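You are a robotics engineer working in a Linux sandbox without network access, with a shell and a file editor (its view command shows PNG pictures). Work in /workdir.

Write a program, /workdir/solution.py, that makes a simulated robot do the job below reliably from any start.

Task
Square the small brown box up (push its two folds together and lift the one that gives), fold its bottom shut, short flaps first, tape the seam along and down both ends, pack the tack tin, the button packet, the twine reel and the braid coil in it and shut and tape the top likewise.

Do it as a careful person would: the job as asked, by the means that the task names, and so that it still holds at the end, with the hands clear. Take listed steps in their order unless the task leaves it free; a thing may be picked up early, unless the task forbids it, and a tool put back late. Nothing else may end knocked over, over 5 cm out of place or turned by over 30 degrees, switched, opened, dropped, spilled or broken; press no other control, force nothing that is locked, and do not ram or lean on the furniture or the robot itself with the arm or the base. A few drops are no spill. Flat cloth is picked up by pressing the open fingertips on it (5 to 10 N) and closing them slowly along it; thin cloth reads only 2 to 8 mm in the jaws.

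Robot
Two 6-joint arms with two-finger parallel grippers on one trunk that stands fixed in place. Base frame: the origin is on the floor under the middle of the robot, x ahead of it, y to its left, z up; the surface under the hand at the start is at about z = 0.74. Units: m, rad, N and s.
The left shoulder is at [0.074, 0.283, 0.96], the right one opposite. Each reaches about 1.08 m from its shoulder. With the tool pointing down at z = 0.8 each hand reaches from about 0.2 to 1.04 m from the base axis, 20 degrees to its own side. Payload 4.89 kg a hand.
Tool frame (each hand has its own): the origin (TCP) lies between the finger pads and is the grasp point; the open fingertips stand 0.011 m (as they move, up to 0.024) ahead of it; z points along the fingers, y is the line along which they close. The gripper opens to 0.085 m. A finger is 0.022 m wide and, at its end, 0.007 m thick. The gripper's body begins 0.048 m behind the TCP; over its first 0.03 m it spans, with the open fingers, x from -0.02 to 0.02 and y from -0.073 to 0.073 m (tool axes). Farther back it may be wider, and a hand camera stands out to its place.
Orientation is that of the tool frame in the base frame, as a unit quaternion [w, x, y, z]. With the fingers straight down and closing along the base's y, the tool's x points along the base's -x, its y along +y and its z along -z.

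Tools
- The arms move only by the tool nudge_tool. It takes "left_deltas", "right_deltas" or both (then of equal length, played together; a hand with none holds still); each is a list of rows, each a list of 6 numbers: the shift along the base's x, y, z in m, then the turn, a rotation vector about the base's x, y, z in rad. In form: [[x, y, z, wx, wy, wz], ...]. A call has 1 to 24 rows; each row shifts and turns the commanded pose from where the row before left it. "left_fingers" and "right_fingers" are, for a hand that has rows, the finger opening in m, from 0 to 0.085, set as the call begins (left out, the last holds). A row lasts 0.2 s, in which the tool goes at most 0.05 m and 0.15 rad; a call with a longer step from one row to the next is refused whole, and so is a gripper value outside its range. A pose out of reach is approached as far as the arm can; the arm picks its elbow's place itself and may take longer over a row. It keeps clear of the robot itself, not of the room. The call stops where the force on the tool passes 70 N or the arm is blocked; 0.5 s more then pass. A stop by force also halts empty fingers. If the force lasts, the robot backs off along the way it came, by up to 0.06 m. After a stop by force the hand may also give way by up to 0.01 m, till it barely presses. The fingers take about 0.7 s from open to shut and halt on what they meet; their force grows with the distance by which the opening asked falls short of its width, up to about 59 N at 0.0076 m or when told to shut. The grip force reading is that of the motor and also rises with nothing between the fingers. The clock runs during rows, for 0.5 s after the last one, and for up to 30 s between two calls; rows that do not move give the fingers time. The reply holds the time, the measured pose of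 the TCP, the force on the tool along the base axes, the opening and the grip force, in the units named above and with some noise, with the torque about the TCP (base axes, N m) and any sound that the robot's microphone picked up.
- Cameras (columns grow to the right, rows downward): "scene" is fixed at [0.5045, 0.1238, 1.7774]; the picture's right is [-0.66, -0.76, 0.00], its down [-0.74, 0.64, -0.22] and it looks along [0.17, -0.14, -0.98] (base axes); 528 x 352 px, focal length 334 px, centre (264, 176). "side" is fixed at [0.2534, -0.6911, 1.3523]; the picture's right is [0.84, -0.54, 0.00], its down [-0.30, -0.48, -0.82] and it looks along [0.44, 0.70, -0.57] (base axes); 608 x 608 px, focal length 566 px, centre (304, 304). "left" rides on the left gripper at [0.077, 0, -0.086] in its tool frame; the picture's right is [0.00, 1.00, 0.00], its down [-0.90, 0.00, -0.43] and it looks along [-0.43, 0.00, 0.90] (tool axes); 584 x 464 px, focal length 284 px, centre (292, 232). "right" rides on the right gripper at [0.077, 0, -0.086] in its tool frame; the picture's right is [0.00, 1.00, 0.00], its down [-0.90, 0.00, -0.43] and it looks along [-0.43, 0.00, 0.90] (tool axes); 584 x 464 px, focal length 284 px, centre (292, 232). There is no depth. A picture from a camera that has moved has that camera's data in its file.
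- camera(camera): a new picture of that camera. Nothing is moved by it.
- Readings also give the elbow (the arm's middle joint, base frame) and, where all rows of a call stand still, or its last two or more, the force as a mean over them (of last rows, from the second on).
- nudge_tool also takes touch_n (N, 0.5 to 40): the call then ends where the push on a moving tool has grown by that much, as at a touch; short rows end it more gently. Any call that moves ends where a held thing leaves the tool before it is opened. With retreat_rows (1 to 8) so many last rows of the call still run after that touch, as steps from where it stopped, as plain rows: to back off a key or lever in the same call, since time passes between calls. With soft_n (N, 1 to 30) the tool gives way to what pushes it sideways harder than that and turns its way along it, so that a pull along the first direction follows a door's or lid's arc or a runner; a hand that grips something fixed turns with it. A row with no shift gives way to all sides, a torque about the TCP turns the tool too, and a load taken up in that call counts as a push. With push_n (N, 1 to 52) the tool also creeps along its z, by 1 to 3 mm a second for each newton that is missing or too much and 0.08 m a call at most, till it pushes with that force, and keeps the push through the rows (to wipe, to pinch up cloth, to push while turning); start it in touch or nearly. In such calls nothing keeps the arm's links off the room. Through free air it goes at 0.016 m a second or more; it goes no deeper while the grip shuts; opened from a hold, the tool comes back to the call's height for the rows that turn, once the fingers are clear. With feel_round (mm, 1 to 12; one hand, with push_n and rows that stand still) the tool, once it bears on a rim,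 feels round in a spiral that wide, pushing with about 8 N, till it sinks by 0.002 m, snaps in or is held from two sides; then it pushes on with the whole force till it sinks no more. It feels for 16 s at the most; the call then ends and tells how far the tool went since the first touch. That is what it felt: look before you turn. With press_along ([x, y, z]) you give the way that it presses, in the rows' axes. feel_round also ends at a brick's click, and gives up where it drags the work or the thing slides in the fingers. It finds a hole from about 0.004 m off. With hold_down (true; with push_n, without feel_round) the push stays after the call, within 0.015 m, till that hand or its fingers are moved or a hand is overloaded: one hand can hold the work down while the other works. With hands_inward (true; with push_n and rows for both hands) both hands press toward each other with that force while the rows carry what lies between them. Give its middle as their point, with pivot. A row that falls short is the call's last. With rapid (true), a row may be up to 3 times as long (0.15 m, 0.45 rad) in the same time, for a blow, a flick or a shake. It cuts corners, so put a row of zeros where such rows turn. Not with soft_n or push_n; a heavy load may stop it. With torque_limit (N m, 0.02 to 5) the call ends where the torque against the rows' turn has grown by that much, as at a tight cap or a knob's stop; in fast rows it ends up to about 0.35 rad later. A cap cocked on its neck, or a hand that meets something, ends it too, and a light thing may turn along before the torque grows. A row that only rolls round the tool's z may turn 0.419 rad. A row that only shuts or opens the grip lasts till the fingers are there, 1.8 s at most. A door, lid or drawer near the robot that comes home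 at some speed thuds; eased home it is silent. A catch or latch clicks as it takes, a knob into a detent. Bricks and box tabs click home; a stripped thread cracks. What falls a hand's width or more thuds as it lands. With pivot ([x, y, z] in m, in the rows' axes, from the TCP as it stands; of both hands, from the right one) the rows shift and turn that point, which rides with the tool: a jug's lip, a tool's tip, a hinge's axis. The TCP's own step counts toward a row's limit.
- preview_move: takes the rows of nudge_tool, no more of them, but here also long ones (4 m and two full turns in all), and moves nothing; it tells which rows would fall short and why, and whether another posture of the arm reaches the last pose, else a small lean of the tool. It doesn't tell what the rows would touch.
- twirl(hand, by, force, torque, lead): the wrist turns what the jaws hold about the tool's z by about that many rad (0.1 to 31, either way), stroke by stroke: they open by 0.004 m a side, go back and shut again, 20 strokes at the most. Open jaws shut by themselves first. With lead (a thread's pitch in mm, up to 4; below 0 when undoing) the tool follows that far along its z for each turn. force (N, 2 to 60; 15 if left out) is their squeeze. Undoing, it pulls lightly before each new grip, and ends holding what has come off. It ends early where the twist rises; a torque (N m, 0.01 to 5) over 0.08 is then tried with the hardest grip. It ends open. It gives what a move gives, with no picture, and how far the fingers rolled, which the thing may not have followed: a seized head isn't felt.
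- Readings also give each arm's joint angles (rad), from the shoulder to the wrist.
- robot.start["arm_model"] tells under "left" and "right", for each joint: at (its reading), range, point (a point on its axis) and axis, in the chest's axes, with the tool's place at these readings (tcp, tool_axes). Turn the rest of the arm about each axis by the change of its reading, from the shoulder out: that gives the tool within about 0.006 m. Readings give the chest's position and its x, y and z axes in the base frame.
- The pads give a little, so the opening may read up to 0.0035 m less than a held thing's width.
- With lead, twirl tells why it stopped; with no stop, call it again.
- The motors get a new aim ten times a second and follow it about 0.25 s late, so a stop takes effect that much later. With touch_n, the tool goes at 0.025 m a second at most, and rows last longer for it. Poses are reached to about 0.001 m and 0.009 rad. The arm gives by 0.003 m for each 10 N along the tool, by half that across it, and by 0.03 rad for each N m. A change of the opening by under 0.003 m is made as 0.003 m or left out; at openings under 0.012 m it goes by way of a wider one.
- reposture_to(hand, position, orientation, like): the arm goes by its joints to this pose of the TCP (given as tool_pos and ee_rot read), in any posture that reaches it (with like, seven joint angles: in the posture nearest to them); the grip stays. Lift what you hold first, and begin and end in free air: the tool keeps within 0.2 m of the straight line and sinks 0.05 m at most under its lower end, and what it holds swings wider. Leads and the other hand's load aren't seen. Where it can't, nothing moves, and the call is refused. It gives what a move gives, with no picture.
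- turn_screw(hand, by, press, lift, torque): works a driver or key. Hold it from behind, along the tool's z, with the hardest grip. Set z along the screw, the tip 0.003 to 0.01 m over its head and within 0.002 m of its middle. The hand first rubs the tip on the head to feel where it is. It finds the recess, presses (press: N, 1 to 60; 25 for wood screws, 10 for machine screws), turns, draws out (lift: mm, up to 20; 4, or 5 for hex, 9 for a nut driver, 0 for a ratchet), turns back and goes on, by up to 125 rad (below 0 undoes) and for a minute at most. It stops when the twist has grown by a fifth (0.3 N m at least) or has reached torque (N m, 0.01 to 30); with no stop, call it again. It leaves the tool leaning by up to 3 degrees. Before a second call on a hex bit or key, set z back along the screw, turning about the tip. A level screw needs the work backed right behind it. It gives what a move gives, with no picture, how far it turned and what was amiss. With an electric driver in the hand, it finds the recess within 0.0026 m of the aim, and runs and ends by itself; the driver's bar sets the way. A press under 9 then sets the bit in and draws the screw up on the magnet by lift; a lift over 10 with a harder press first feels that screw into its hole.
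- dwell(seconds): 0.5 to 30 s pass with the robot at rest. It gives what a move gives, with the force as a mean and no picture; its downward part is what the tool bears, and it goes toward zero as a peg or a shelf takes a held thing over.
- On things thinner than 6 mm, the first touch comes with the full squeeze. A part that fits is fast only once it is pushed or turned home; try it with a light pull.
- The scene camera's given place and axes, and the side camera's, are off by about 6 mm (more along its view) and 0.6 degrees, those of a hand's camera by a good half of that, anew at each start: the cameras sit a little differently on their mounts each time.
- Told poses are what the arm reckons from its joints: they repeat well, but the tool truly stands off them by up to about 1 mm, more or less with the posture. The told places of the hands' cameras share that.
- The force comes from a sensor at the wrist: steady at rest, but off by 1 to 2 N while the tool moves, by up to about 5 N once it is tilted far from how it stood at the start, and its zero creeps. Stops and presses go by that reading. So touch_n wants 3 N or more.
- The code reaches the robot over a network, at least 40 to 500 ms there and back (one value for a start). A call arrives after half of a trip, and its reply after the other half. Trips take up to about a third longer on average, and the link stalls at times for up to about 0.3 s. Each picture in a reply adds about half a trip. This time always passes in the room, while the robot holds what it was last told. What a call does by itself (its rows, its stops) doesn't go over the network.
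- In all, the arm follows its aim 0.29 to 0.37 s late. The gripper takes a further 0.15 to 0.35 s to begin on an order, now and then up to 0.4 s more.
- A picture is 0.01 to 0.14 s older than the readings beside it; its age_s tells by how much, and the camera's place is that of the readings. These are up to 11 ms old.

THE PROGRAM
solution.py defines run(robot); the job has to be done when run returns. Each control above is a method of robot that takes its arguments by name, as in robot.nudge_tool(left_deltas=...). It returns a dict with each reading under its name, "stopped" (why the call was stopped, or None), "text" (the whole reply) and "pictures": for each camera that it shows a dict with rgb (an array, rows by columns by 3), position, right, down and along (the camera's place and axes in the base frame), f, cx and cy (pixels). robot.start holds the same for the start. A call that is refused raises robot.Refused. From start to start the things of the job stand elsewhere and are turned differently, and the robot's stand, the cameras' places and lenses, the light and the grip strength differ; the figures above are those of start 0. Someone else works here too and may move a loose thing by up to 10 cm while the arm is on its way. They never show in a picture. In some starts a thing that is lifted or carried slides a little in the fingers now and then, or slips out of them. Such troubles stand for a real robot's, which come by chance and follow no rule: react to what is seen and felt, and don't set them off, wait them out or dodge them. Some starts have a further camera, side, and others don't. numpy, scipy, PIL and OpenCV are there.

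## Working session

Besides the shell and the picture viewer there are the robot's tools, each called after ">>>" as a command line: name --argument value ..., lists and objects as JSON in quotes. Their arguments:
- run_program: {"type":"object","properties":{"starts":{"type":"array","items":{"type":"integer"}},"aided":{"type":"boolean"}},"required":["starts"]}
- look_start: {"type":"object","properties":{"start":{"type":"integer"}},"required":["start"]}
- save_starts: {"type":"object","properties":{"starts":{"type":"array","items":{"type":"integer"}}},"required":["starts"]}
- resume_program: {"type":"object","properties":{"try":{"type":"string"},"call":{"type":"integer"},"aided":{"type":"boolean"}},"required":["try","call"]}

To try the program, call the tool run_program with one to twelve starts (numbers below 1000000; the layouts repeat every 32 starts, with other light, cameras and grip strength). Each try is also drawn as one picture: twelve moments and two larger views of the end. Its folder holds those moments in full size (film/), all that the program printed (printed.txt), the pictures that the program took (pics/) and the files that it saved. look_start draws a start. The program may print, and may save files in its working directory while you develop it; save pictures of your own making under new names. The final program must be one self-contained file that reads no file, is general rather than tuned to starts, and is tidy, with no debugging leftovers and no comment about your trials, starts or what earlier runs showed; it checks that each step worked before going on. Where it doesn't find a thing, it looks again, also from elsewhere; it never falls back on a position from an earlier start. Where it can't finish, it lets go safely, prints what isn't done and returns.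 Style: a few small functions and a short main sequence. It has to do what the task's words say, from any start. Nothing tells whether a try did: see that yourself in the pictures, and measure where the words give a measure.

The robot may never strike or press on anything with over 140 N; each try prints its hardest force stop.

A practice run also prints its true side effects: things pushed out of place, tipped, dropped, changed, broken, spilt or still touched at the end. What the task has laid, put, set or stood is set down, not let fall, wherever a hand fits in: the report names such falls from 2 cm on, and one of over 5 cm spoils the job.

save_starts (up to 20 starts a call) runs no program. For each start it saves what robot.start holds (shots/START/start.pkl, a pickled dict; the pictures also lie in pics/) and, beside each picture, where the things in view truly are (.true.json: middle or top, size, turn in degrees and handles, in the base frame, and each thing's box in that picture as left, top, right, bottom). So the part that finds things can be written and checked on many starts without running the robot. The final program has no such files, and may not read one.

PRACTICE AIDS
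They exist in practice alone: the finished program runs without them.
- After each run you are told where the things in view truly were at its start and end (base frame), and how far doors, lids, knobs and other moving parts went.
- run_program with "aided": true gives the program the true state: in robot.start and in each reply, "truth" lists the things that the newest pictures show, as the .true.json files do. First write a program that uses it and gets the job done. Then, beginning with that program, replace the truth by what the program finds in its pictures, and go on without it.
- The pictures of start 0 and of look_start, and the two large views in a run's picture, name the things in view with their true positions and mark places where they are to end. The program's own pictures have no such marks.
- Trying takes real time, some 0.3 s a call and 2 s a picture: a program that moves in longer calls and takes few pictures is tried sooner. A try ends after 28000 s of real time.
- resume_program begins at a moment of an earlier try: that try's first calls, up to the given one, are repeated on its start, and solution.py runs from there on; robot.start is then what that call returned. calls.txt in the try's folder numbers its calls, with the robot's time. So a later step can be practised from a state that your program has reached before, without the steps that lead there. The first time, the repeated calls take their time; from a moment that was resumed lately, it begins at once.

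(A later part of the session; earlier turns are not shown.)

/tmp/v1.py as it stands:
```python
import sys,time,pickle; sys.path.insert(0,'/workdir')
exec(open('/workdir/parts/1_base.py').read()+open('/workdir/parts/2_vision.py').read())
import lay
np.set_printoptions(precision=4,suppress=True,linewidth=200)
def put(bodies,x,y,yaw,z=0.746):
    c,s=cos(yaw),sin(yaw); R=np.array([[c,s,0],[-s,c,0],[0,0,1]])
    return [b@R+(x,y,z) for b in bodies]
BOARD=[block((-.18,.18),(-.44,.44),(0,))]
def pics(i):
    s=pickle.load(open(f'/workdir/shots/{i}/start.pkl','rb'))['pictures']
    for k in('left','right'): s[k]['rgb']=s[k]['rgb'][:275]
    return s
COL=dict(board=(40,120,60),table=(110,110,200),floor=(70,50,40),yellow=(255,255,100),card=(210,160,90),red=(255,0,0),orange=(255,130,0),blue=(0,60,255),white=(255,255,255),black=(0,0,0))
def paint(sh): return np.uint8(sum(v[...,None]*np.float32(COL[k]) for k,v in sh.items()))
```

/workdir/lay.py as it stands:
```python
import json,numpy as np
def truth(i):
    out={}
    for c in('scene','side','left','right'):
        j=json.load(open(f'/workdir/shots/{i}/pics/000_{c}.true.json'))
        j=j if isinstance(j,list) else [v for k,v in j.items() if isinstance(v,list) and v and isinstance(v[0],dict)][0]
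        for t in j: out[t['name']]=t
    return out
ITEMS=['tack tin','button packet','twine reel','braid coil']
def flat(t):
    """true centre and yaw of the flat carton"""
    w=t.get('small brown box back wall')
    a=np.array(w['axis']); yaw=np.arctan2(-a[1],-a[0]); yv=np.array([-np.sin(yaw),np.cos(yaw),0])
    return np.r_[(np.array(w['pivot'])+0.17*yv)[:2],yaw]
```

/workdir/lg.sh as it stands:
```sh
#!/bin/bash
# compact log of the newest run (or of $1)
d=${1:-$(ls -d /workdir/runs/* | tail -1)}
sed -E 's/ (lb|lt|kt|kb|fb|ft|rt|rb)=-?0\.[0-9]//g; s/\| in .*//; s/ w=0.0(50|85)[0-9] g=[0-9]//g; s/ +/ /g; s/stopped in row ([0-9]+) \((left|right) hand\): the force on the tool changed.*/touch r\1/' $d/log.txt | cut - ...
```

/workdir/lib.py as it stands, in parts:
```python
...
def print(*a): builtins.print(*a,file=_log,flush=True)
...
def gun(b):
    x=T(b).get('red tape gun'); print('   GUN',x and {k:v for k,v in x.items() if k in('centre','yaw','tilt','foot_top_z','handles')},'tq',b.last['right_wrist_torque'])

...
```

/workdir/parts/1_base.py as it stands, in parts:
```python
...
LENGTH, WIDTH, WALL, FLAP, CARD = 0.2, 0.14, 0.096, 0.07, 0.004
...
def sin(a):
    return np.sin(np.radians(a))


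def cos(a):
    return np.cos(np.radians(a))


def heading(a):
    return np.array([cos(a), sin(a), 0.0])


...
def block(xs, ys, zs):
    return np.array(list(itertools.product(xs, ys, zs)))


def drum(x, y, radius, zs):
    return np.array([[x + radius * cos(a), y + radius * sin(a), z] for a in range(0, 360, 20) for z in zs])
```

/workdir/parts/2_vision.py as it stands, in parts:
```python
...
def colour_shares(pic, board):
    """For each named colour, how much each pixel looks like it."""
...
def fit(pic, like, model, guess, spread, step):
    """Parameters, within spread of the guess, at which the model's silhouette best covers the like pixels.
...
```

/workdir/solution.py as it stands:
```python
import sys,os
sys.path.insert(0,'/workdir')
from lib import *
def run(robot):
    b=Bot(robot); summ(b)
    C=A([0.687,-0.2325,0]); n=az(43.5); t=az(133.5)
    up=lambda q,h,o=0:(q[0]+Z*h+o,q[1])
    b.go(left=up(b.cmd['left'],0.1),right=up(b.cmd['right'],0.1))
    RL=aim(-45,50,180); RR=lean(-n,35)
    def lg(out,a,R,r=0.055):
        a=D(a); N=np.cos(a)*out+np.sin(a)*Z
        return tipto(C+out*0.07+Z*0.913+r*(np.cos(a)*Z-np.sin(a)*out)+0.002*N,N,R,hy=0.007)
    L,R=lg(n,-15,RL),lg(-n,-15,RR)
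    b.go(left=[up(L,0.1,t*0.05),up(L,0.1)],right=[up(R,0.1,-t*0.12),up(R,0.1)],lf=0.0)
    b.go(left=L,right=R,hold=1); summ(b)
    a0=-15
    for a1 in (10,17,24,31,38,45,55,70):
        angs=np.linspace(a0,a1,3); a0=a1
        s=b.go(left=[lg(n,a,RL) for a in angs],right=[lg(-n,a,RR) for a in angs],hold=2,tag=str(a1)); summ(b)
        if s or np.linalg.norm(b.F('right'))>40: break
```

View /workdir/v/m.png

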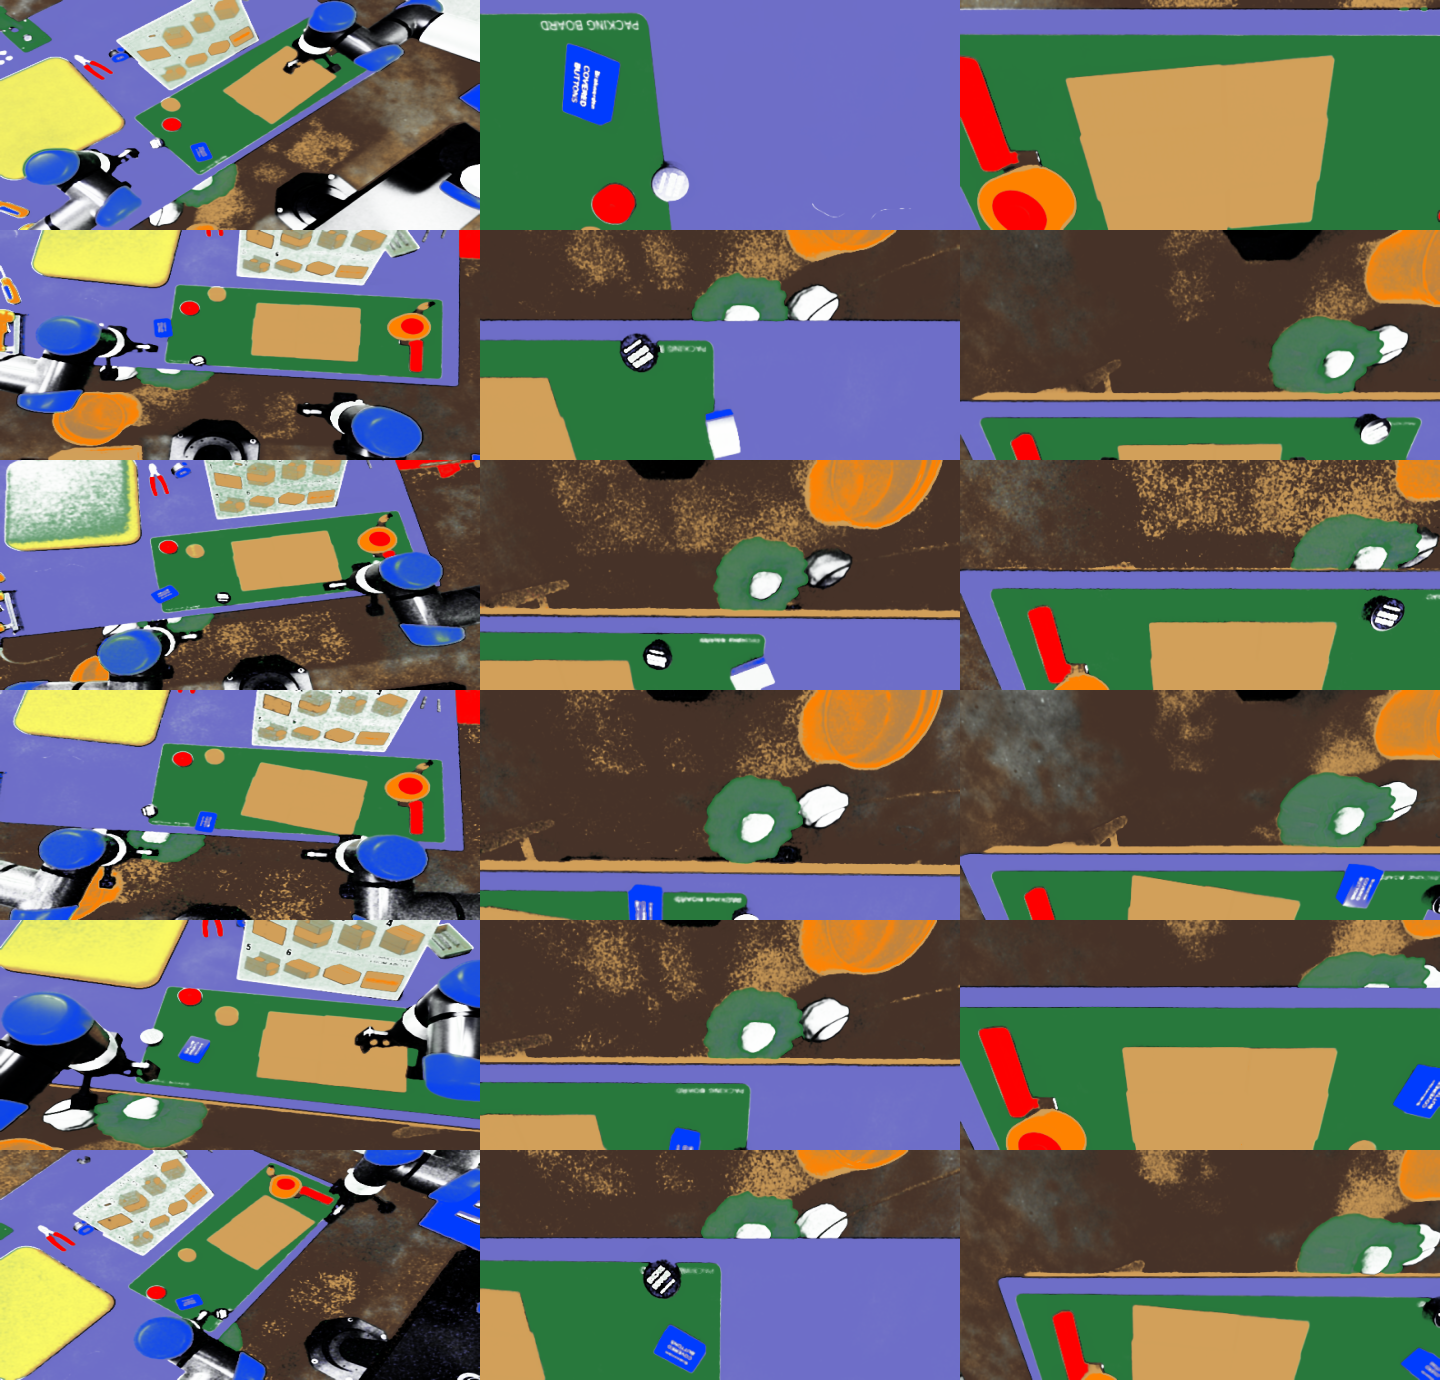

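```bash
cd /workdir; cat >> /tmp/v1.py <<'E'
def lying(angle,w=LENGTH,h=WIDTH,near=-0.118,far=0.118):
    b=block((near,far),(-w/2,w/2),(0,CARD))
    return [np.vstack([b,b+h*np.array([0,-cos(angle),sin(angle)])+(0,0,CARD)])]
THINGS={'braid coil':([drum(0,0,0.028,(0,0.025))],dict(red=1)),'button packet':([block((-.0375,.0375),(-.024,.024),(0,.03))],dict(blue=1,white=0.8)),
 'tack tin':([drum(0,0,0.0275,(0,0.03))],dict(black=1,white=1)),'twine reel':([drum(0,0,0.027,(0,0.038))],dict(card=1))}
def inview(p,bodies,rows):
    for b in bodies:
        q=(b-p['position'])@np.column_stack([p['right'],p['down'],p['along']]); u=p['f']*q[:,:2]/q[:,2:]+(p['cx'],p['cy'])
        if u.min()<3 or u[:,0].max()>p['rgb'].shape[1]-3 or u[:,1].max()>rows-3: return False
    return True
E
cat > /tmp/v3.py <<'E'
exec(open('/tmp/v1.py').read())
E={}
for i in range(32):
    p=pics(i); t=lay.truth(i); s='%2d'%i
    t0=time.time()
    sh=colour_shares(p['scene'],put(BOARD,0.8,-0.25,0))
    b,q=fit(p['scene'],sh['board']+sh['card']*0.5,lambda *a:put(BOARD,*a),(0.8,-0.2,0),(0.2,0.3,0),(0.04,0.04,4))
    s+=' board %s %.2f'%(np.round(b,3),q)
    if 'packing board' in t: s+=' e%s'%np.round((b[:2]-t['packing board']['centre'][:2])*1000)
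    for k in('left','right'):
        sh=colour_shares(p[k],put(BOARD,*b))
        try: f=lay.flat(t)
        except: f=None
        if f is not None:
            tr=np.r_[f[:2]+0.07*heading(np.degrees(f[2])+90)[:2],np.degrees(f[2])]
            if inview(p[k],put(lying(1.2),*tr),300):
                r,q=fit(p[k],sh['card'],lambda *a:put(lying(1.2),*a),(b[0],b[1]+0.07,0),(0.12,0.12,20),(0.03,0.03,10))
                s+=' | %s flat e%s %.2f'%(k[0],np.round((r-tr)*[1000,1000,1],1),q); E.setdefault('flat',[]).append((r-tr)*[1000,1000,1])
        for n,(body,col) in THINGS.items():
            if n not in t: continue
            c=t[n]['centre']; tr=np.r_[c[:2],t[n]['yaw']]; z=t[n]['foot_top_z'][0]
            if not inview(p[k],put(body,*tr),275): continue
            like=sum(sh[a]*w for a,w in col.items())
            r,q=fit(p[k],like,lambda *a:put(body,*a,z),(c[0]+0.02,c[1]-0.01,0),(0.04,0.04,90*(n=='button packet')),(0.015,0.015,30))
            e=(r-tr)*[1000,1000,1]; e[2]=(e[2]+90)%180-90 if n=='button packet' else 0
            s+=' | %s %s e%s %.2f'%(k[0],n.split()[1],np.round(e),q); E.setdefault(n,[]).append(e)
    print(s.replace('  ',' ').replace('. ',' '),'%.1fs'%(time.time()-t0))
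for k,v in E.items(): print(k,len(v),np.mean(v,0),np.std(v,0))
E
python3 /tmp/v3.py | sed 's/  */ /g' | cut -c1-250
```

```text
 0 board [ 0.732 -0.182 0.062] 0.64 e[ 2 -3.] | l coil e[5 1 0.] 0.97 | l packet e[1 0 1.] 0.85 | l tin e[8 3 0.] 0.71 | r flat e[-2.5 -4.3 -0.5] 0.83 0.5s
 1 board [ 0.78 -0.325 0 ] 0.69 e[0 5.] | l packet e[3 1 1.] 0.56 0.3s
 2 board [ 0.788 -0.233 0.312] 0.67 e[ 8 -3.] 0.4s
 3 board [ 0.884 -0.312 -0.688] 0.73 0.3s
 4 board [ 0.866 -0.282 -0.438] 0.68 e[-14 -2.] | r tin e[ 7 -4 0.] 0.73 0.3s
 5 board [ 0.726 -0.274 0.125] 0.71 e[-4 6.] | l packet e[ 3 -3 2.] 0.79 | l tin e[ 2 -1 0.] 0.62 | r flat e[ 5.3 -0.5 -0.6] 0.97 0.4s
 6 board [ 0.844 -0.276 0.625] 0.73 e[11 6.] 0.3s
 7 board [ 0.879 -0.24 -0.75 ] 0.67 e[ -1 -10.] | r tin e[-1 1 0.] 0.73 0.3s
 8 board [ 0.784 -0.272 -0.062] 0.75 e[4 8.] | l tin e[-4 -2 0.] 0.71 | r tin e[-2 2 0.] 0.76 0.3s
 9 board [ 0.879 -0.301 1.375] 0.73 e[1 1.] 0.3s
10 board [ 0.841 -0.193 -0.875] 0.68 e[ 11 -13.] | l packet e[1 1 1.] 0.82 0.3s
11 board [ 0.772 -0.123 -0.188] 0.62 e[-8 7.] | l tin e[-1 -1 0.] 0.76 | r tin e[ 6 -0 0.] 0.71 0.4s
12 board [ 0.871 -0.306 -0.75 ] 0.72 0.3s
13 board [ 0.711 -0.299 -0.438] 0.63 e[-19 -19.] 0.3s
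14 board [ 0.852 -0.295 -0.75 ] 0.72 e[-23 -3.] 0.3s
15 board [ 0.872 -0.228 0.5 ] 0.73 e[-4 11.] 0.3s
16 board [ 0.869 -0.329 0.062] 0.74 e[-11 1.] 0.3s
17 board [ 0.84 -0.19 0 ] 0.71 e[ 10 -10.] 0.3s
18 board [ 0.775 -0.293 -0.375] 0.61 e[-3 -4.] | l packet e[ 1 -4 -1.] 0.74 | r tin e[4 1 0.] 0.77 0.4s
19 board [ 0.71 -0.188 -0.062] 0.63 e[-15 -3.] | l tin e[ 1 -0 0.] 0.81 | r flat e[-4.8 1.7 0.1] 0.92 0.4s
20 board [ 0.838 -0.222 0 ] 0.72 e[8 8.] | r packet e[ 2 3 -0.] 0.63 0.3s
21 board [ 0.716 -0.235 0 ] 0.63 e[-8 1.] | l packet e[ 4 3 -1.] 0.83 | l tin e[10 3 0.] 0.79 0.4s
22 board [ 0.762 -0.239 -0.812] 0.55 e[-13 -3.] | l packet e[3 1 1.] 0.79 | r flat e[-0.8 -2.6 0 ] 0.94 0.4s
23 board [ 0.779 -0.183 0.25 ] 0.61 e[-3 3.] | l packet e[ 2 -0 -2.] 0.72 | l tin e[2 2 0.] 0.71 | r tin e[ 1 -5 0.] 0.76 0.4s
24 board [ 0.838 -0.185 0.312] 0.68 e[ 8 -5.] | l tin e[1 1 0.] 0.72 | r tin e[ 1 -10 0.] 0.72 0.4s
25 board [ 0.807 -0.302 -0.75 ] 0.63 e[-17 -2.] 0.4s
26 board [ 0.781 -0.287 -0.938] 0.60 e[ 1 -7.] 0.4s
27 board [ 0.785 -0.297 0.562] 0.69 e[13 3.] 0.4s
28 board [ 0.874 -0.278 0 ] 0.72 e[-6 2.] | l packet e[ 1 -1 1.] 0.78 | l tin e[ 4 -5 0.] 0.71 | r tin e[-3 8 0.] 0.79 0.5s
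29 board [ 0.769 -0.23 0.312] 0.63 e[-11 -0.] | l tin e[-2 5 0.] 0.65 | r tin e[1 9 0.] 0.71 0.4s
30 board [ 0.828 -0.294 -0.25 ] 0.66 e[ -2 -14.] 0.3s
31 board [ 0.83 -0.149 -1.375] 0.68 e[-3 12.] | l packet e[-1 -9 1.] 0.79 | l tin e[-3 -7 0.] 0.76 0.4s
braid coil 1 [5.4688 0.7812 0. ] [0. 0. 0.]
button packet 11 [ 1.8892 -0.625 0.4006] [1.3633 3.2368 1.004 ]
tack tin 20 [1.6133 0.0313 0. ] [3.7969 4.5812 0. ]
flat 4 [-0.7061 -1.4248 -0.2571] [3.7646 2.2784 0.3157]
```

```bash
cd /workdir; for r in 025 026; do echo "#### $r"; tail -n +4 runs/$r*/solution.py; done; W=175 ./lg.sh runs/025_start5 | head -24; cat runs/024_start5/printed.txt | head -20; tail -5 runs/024_start5/calls.txt | cut -c1-200
```

```text
#### 025
def run(robot):
    b=Bot(robot); summ(b)
    C=A([0.6725,-0.246,0]); n=az(45); t=az(135)
    def flap(out,d,zh,a,R,side,r=0.05,o=0):
        a=D(a); N=side*(np.cos(a)*out+np.sin(a)*Z)
        p=C+o+out*d+Z*zh+r*(np.cos(a)*Z-np.sin(a)*out)+0.002*N
        return tipto(p,N,R,hy=0.007)
    up=lambda q,h,o=0:(q[0]+Z*h+o,q[1])
    def both(angs,side=-1,l=8):
        b.go(left=[flap(t,0.1,0.909,a,lean(t,l),side) for a in angs],right=[flap(-t,0.1,0.909,a,lean(-t,l),side) for a in angs],hold=1,tag=str(angs[-1]),touch_n=20); summ(b)
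    L,R=flap(t,0.1,0.909,20,lean(t,8),-1),flap(-t,0.1,0.909,20,lean(-t,8),-1)
    b.go(left=up(L,0.1),right=up(R,0.1),lf=0.0,rf=0.0)
    b.go(left=L,right=R,hold=1); summ(b)
    for a0,a1 in((20,-15),(-15,-45),(-45,-75),(-75,-100),(-100,-125)):
        both(np.linspace(a0,a1,5)[1:])
        if b.last['stopped']: break
    b.cam('side'); robot.dwell(seconds=5)
    both(np.linspace(a1,0,7)[1:])
    b.go(left=up(b.cmd['left'],0.12),right=up(b.cmd['right'],0.12)); summ(b); b.cam('side')
#### 026
def run(robot):
    b=Bot(robot); summ(b); lg=b.log; b.log=lambda *a:0
    up=lambda q,h,o=0:(q[0]+Z*h+o,q[1])
    b.go(left=(A([0.55,0.2,1.1]),DOWN))
    def box():
        x=T(b)['B']; return A(x['centre'])*[1,1,0],az(x['yaw']+90),az(x['yaw']+180)
    top=0.984
    def probe(R,d,tag):
        E,n,t=box(); p=E-n*d
        b.go(right=(p+Z*(top+0.03),R),rf=0.055)
        b.go(right=(p+Z*(top-0.028),R),touch_n=3,step=0.01)
        s=b.last['stopped'] or b.go(right=(p+Z*(top-0.125),R),touch_n=3,step=0.005)
        P=b.pose('right')[0]; print(tag,d,'behind TCP %.4f'%(top-P[2]) if s else 'free',b.F('right'),'moved',np.round((box()[0]-E)*1000))
        b.go(right=(p+Z*(top+0.03),R))
    E,n,t=box()
    Rc=frame(-Z,np.cross(-Z,n))
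    for d in(0.03,0.05,0.07,0.09,0.1,0.11): probe(Rc,d,'cam')
    for d in(0.028,0.04,0.05,0.06): probe(frame(-Z,np.cross(-Z,-n)),d,'bb')
    for d in(0.05,0.058,0.065,0.072): probe(frame(-Z,n),d,'y')
    b.log=lg
    E,n,t=box(); C=E+0.07*n
    def flap(out,a,l=8):
        a=D(a); N=np.cos(a)*out+np.sin(a)*Z; r=np.interp(a,[0,0.6],[0.07,0.05])
        p=C+out*0.1+Z*0.909+r*(np.cos(a)*Z-np.sin(a)*out)+0.002*N
        if a<0.3: p=p-Z*0.012; N=out
        return tipto(p,N,lean(out,l))
    def both(angs):
        b.go(left=[flap(t,a) for a in angs],right=[flap(-t,a) for a in angs],hold=1,tag=str(angs[-1]),touch_n=20); summ(b)
    L,R=flap(t,-74),flap(-t,-74)
    b.go(left=up(L,0.15,0.02*t),right=up(R,0.15,-0.02*t),lf=0,rf=0)
    b.go(left=up(L,0,0.02*t),right=up(R,0,-0.02*t))
    for a0,a1 in((-74,-45),(-45,0),(0,60),(60,110),(110,146)): both(np.linspace(a0,a1,7))
    robot.dwell(seconds=10)
    both(np.linspace(146,60,7))
 TR kb=-1.3 kw=95.5 rw=84.5 lw=84.5 | B [0.617, -0.292, 0.865] yaw -45.0 tilt 90 
t=85.9 | l p=[ 0.6196 -0.1937 1.0749] err=[ 0.2 -0.8 -0.4]/0.005 F=[ 0.1 0.2 -0.1] w=0.0000 g=38 | r p=[ 0.7246 -0.2995 1.0751] err=[-1. -0.4 -0.2]/0.007 F=[-0.3 0. -0.2] w=0.
t=87.5 | l p=[ 0.6196 -0.194 0.9756] err=[ 0.2 -1.1 0.3]/0.005 F=[ 0.6 -0.2 -0.3] w=0.0000 g=38 | r p=[ 0.7248 -0.2993 0.9749] err=[-0.8 -0.2 -0.4]/0.010 F=[-0.7 -0.8 0.7] w=0
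 TR kb=-1.3 rw=84.5 lw=84.5 kw=95.5 | B [0.617, -0.292, 0.865] yaw -45.0 tilt 90 
t=89.7 -15.0 | l p=[ 0.6002 -0.1739 0.9837] err=[ 1.1 -1.3 -0.2]/0.008 F=[ 3.1 -3.7 -1. ] w=0.0000 g=38 | r p=[ 0.7437 -0.3189 0.9831] err=[-2.2 0.5 -0.8]/0.010 F=[-2.2 3. -0.
 TR rb=-11.4 lb=-11.5 rw=84.6 lw=84.6 kb=-1.3 kw=95.4 | B [0.617, -0.293, 0.867] yaw -44.0 tilt 90 
t=91.8 -45.0 | l p=[ 0.5815 -0.1548 0.9763] err=[ 1.6 -1.4 1. ]/0.008 F=[ 2.8 -3.5 1.1] w=0.0000 g=37 | r p=[ 0.7633 -0.3379 0.9747] err=[-1.8 0.7 -0.6]/0.010 F=[-3. 2.3 1.7] 
 TR rb=-39.2 lb=-43.9 rw=87.0 lw=87.0 kb=-1.3 kw=93.0 | B [0.623, -0.297, 0.865] yaw -44.0 tilt 90 
t=94.0 -75.0 | l p=[ 0.5672 -0.1406 0.952 ] err=[ 0.7 -0.6 0.7]/0.006 F=[ 2.7 -1.5 2.6] w=0.0000 g=37 | r p=[ 0.7766 -0.3515 0.9522] err=[-1.9 0.5 0.9]/0.010 F=[-2.1 1.2 1.6] 
 TR rb=-72.4 lb=-74.5 rw=87.0 lw=87.0 kb=-1.3 kw=93.0 | B [0.623, -0.298, 0.865] yaw -44.0 tilt 90 
t=96.0 -100.0 | l p=[ 0.5642 -0.1387 0.9273] err=[-0.2 -0.8 1.4]/0.004 F=[ 1. -0.7 3. ] w=0.0000 g=36 | r p=[ 0.7797 -0.354 0.9282] err=[-0.9 0.1 2.3]/0.010 F=[-0.4 0.4 4.4] w
 TR rb=-98.6 lb=-97.8 rw=87.0 lw=87.0 kb=-1.3 kw=93.0 | B [0.623, -0.298, 0.865] yaw -44.0 tilt 90 
t=97.7 -125.0 | l p=[ 0.5675 -0.1419 0.9113] err=[-0.2 -0.7 2. ]/0.004 F=[-0.1 -0.6 4.3] w=0.0000 g=36 | r p=[ 0.7771 -0.3518 0.9115] err=[-0.2 -1. 2.2]/0.009 F=[ 0.7 -1.3 4.8
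 TR rb=-126.7 lb=-121.7 rw=87.0 lw=87.0 kb=-1.3 kw=93.0 | B [0.623, -0.298, 0.865] yaw -44.0 tilt 90 
t=109.1 0.0 | l p=[ 0.6092 -0.183 0.9819] err=[ 0.6 -0.9 -0.4]/0.005 F=[-0.2 0.3 -0.2] w=0.0000 g=38 | r p=[ 0.7349 -0.3098 0.9818] err=[-1.5 0.1 -0.5]/0.009 F=[-0.2 -0.5 -0.7
 TR lb=-71.8 rb=-74.9 kb=-1.3 lw=87.0 rw=87.0 kw=93.0 | B [0.623, -0.298, 0.865] yaw -44.0 tilt 90 
t=110.7 | l p=[ 0.6093 -0.183 1.1018] err=[ 0.7 -0.9 -0.5]/0.005 F=[ 0.2 0.2 -0.8] w=0.0000 g=38 | r p=[ 0.7351 -0.3102 1.1014] err=[-1.3 -0.3 -0.9]/0.009 F=[-0.7 -0.2 -1.8] w
 TR lb=-71.8 kb=-1.3 rb=-74.9 lw=87.0 rw=87.0 kw=93.0 | B [0.623, -0.298, 0.865] yaw -44.0 tilt 90 
126 359.0 s nudge_tool
127 361.7 s nudge_tool
128 361.8 s camera
129 362.0 s camera
130 362.2 s camera
```

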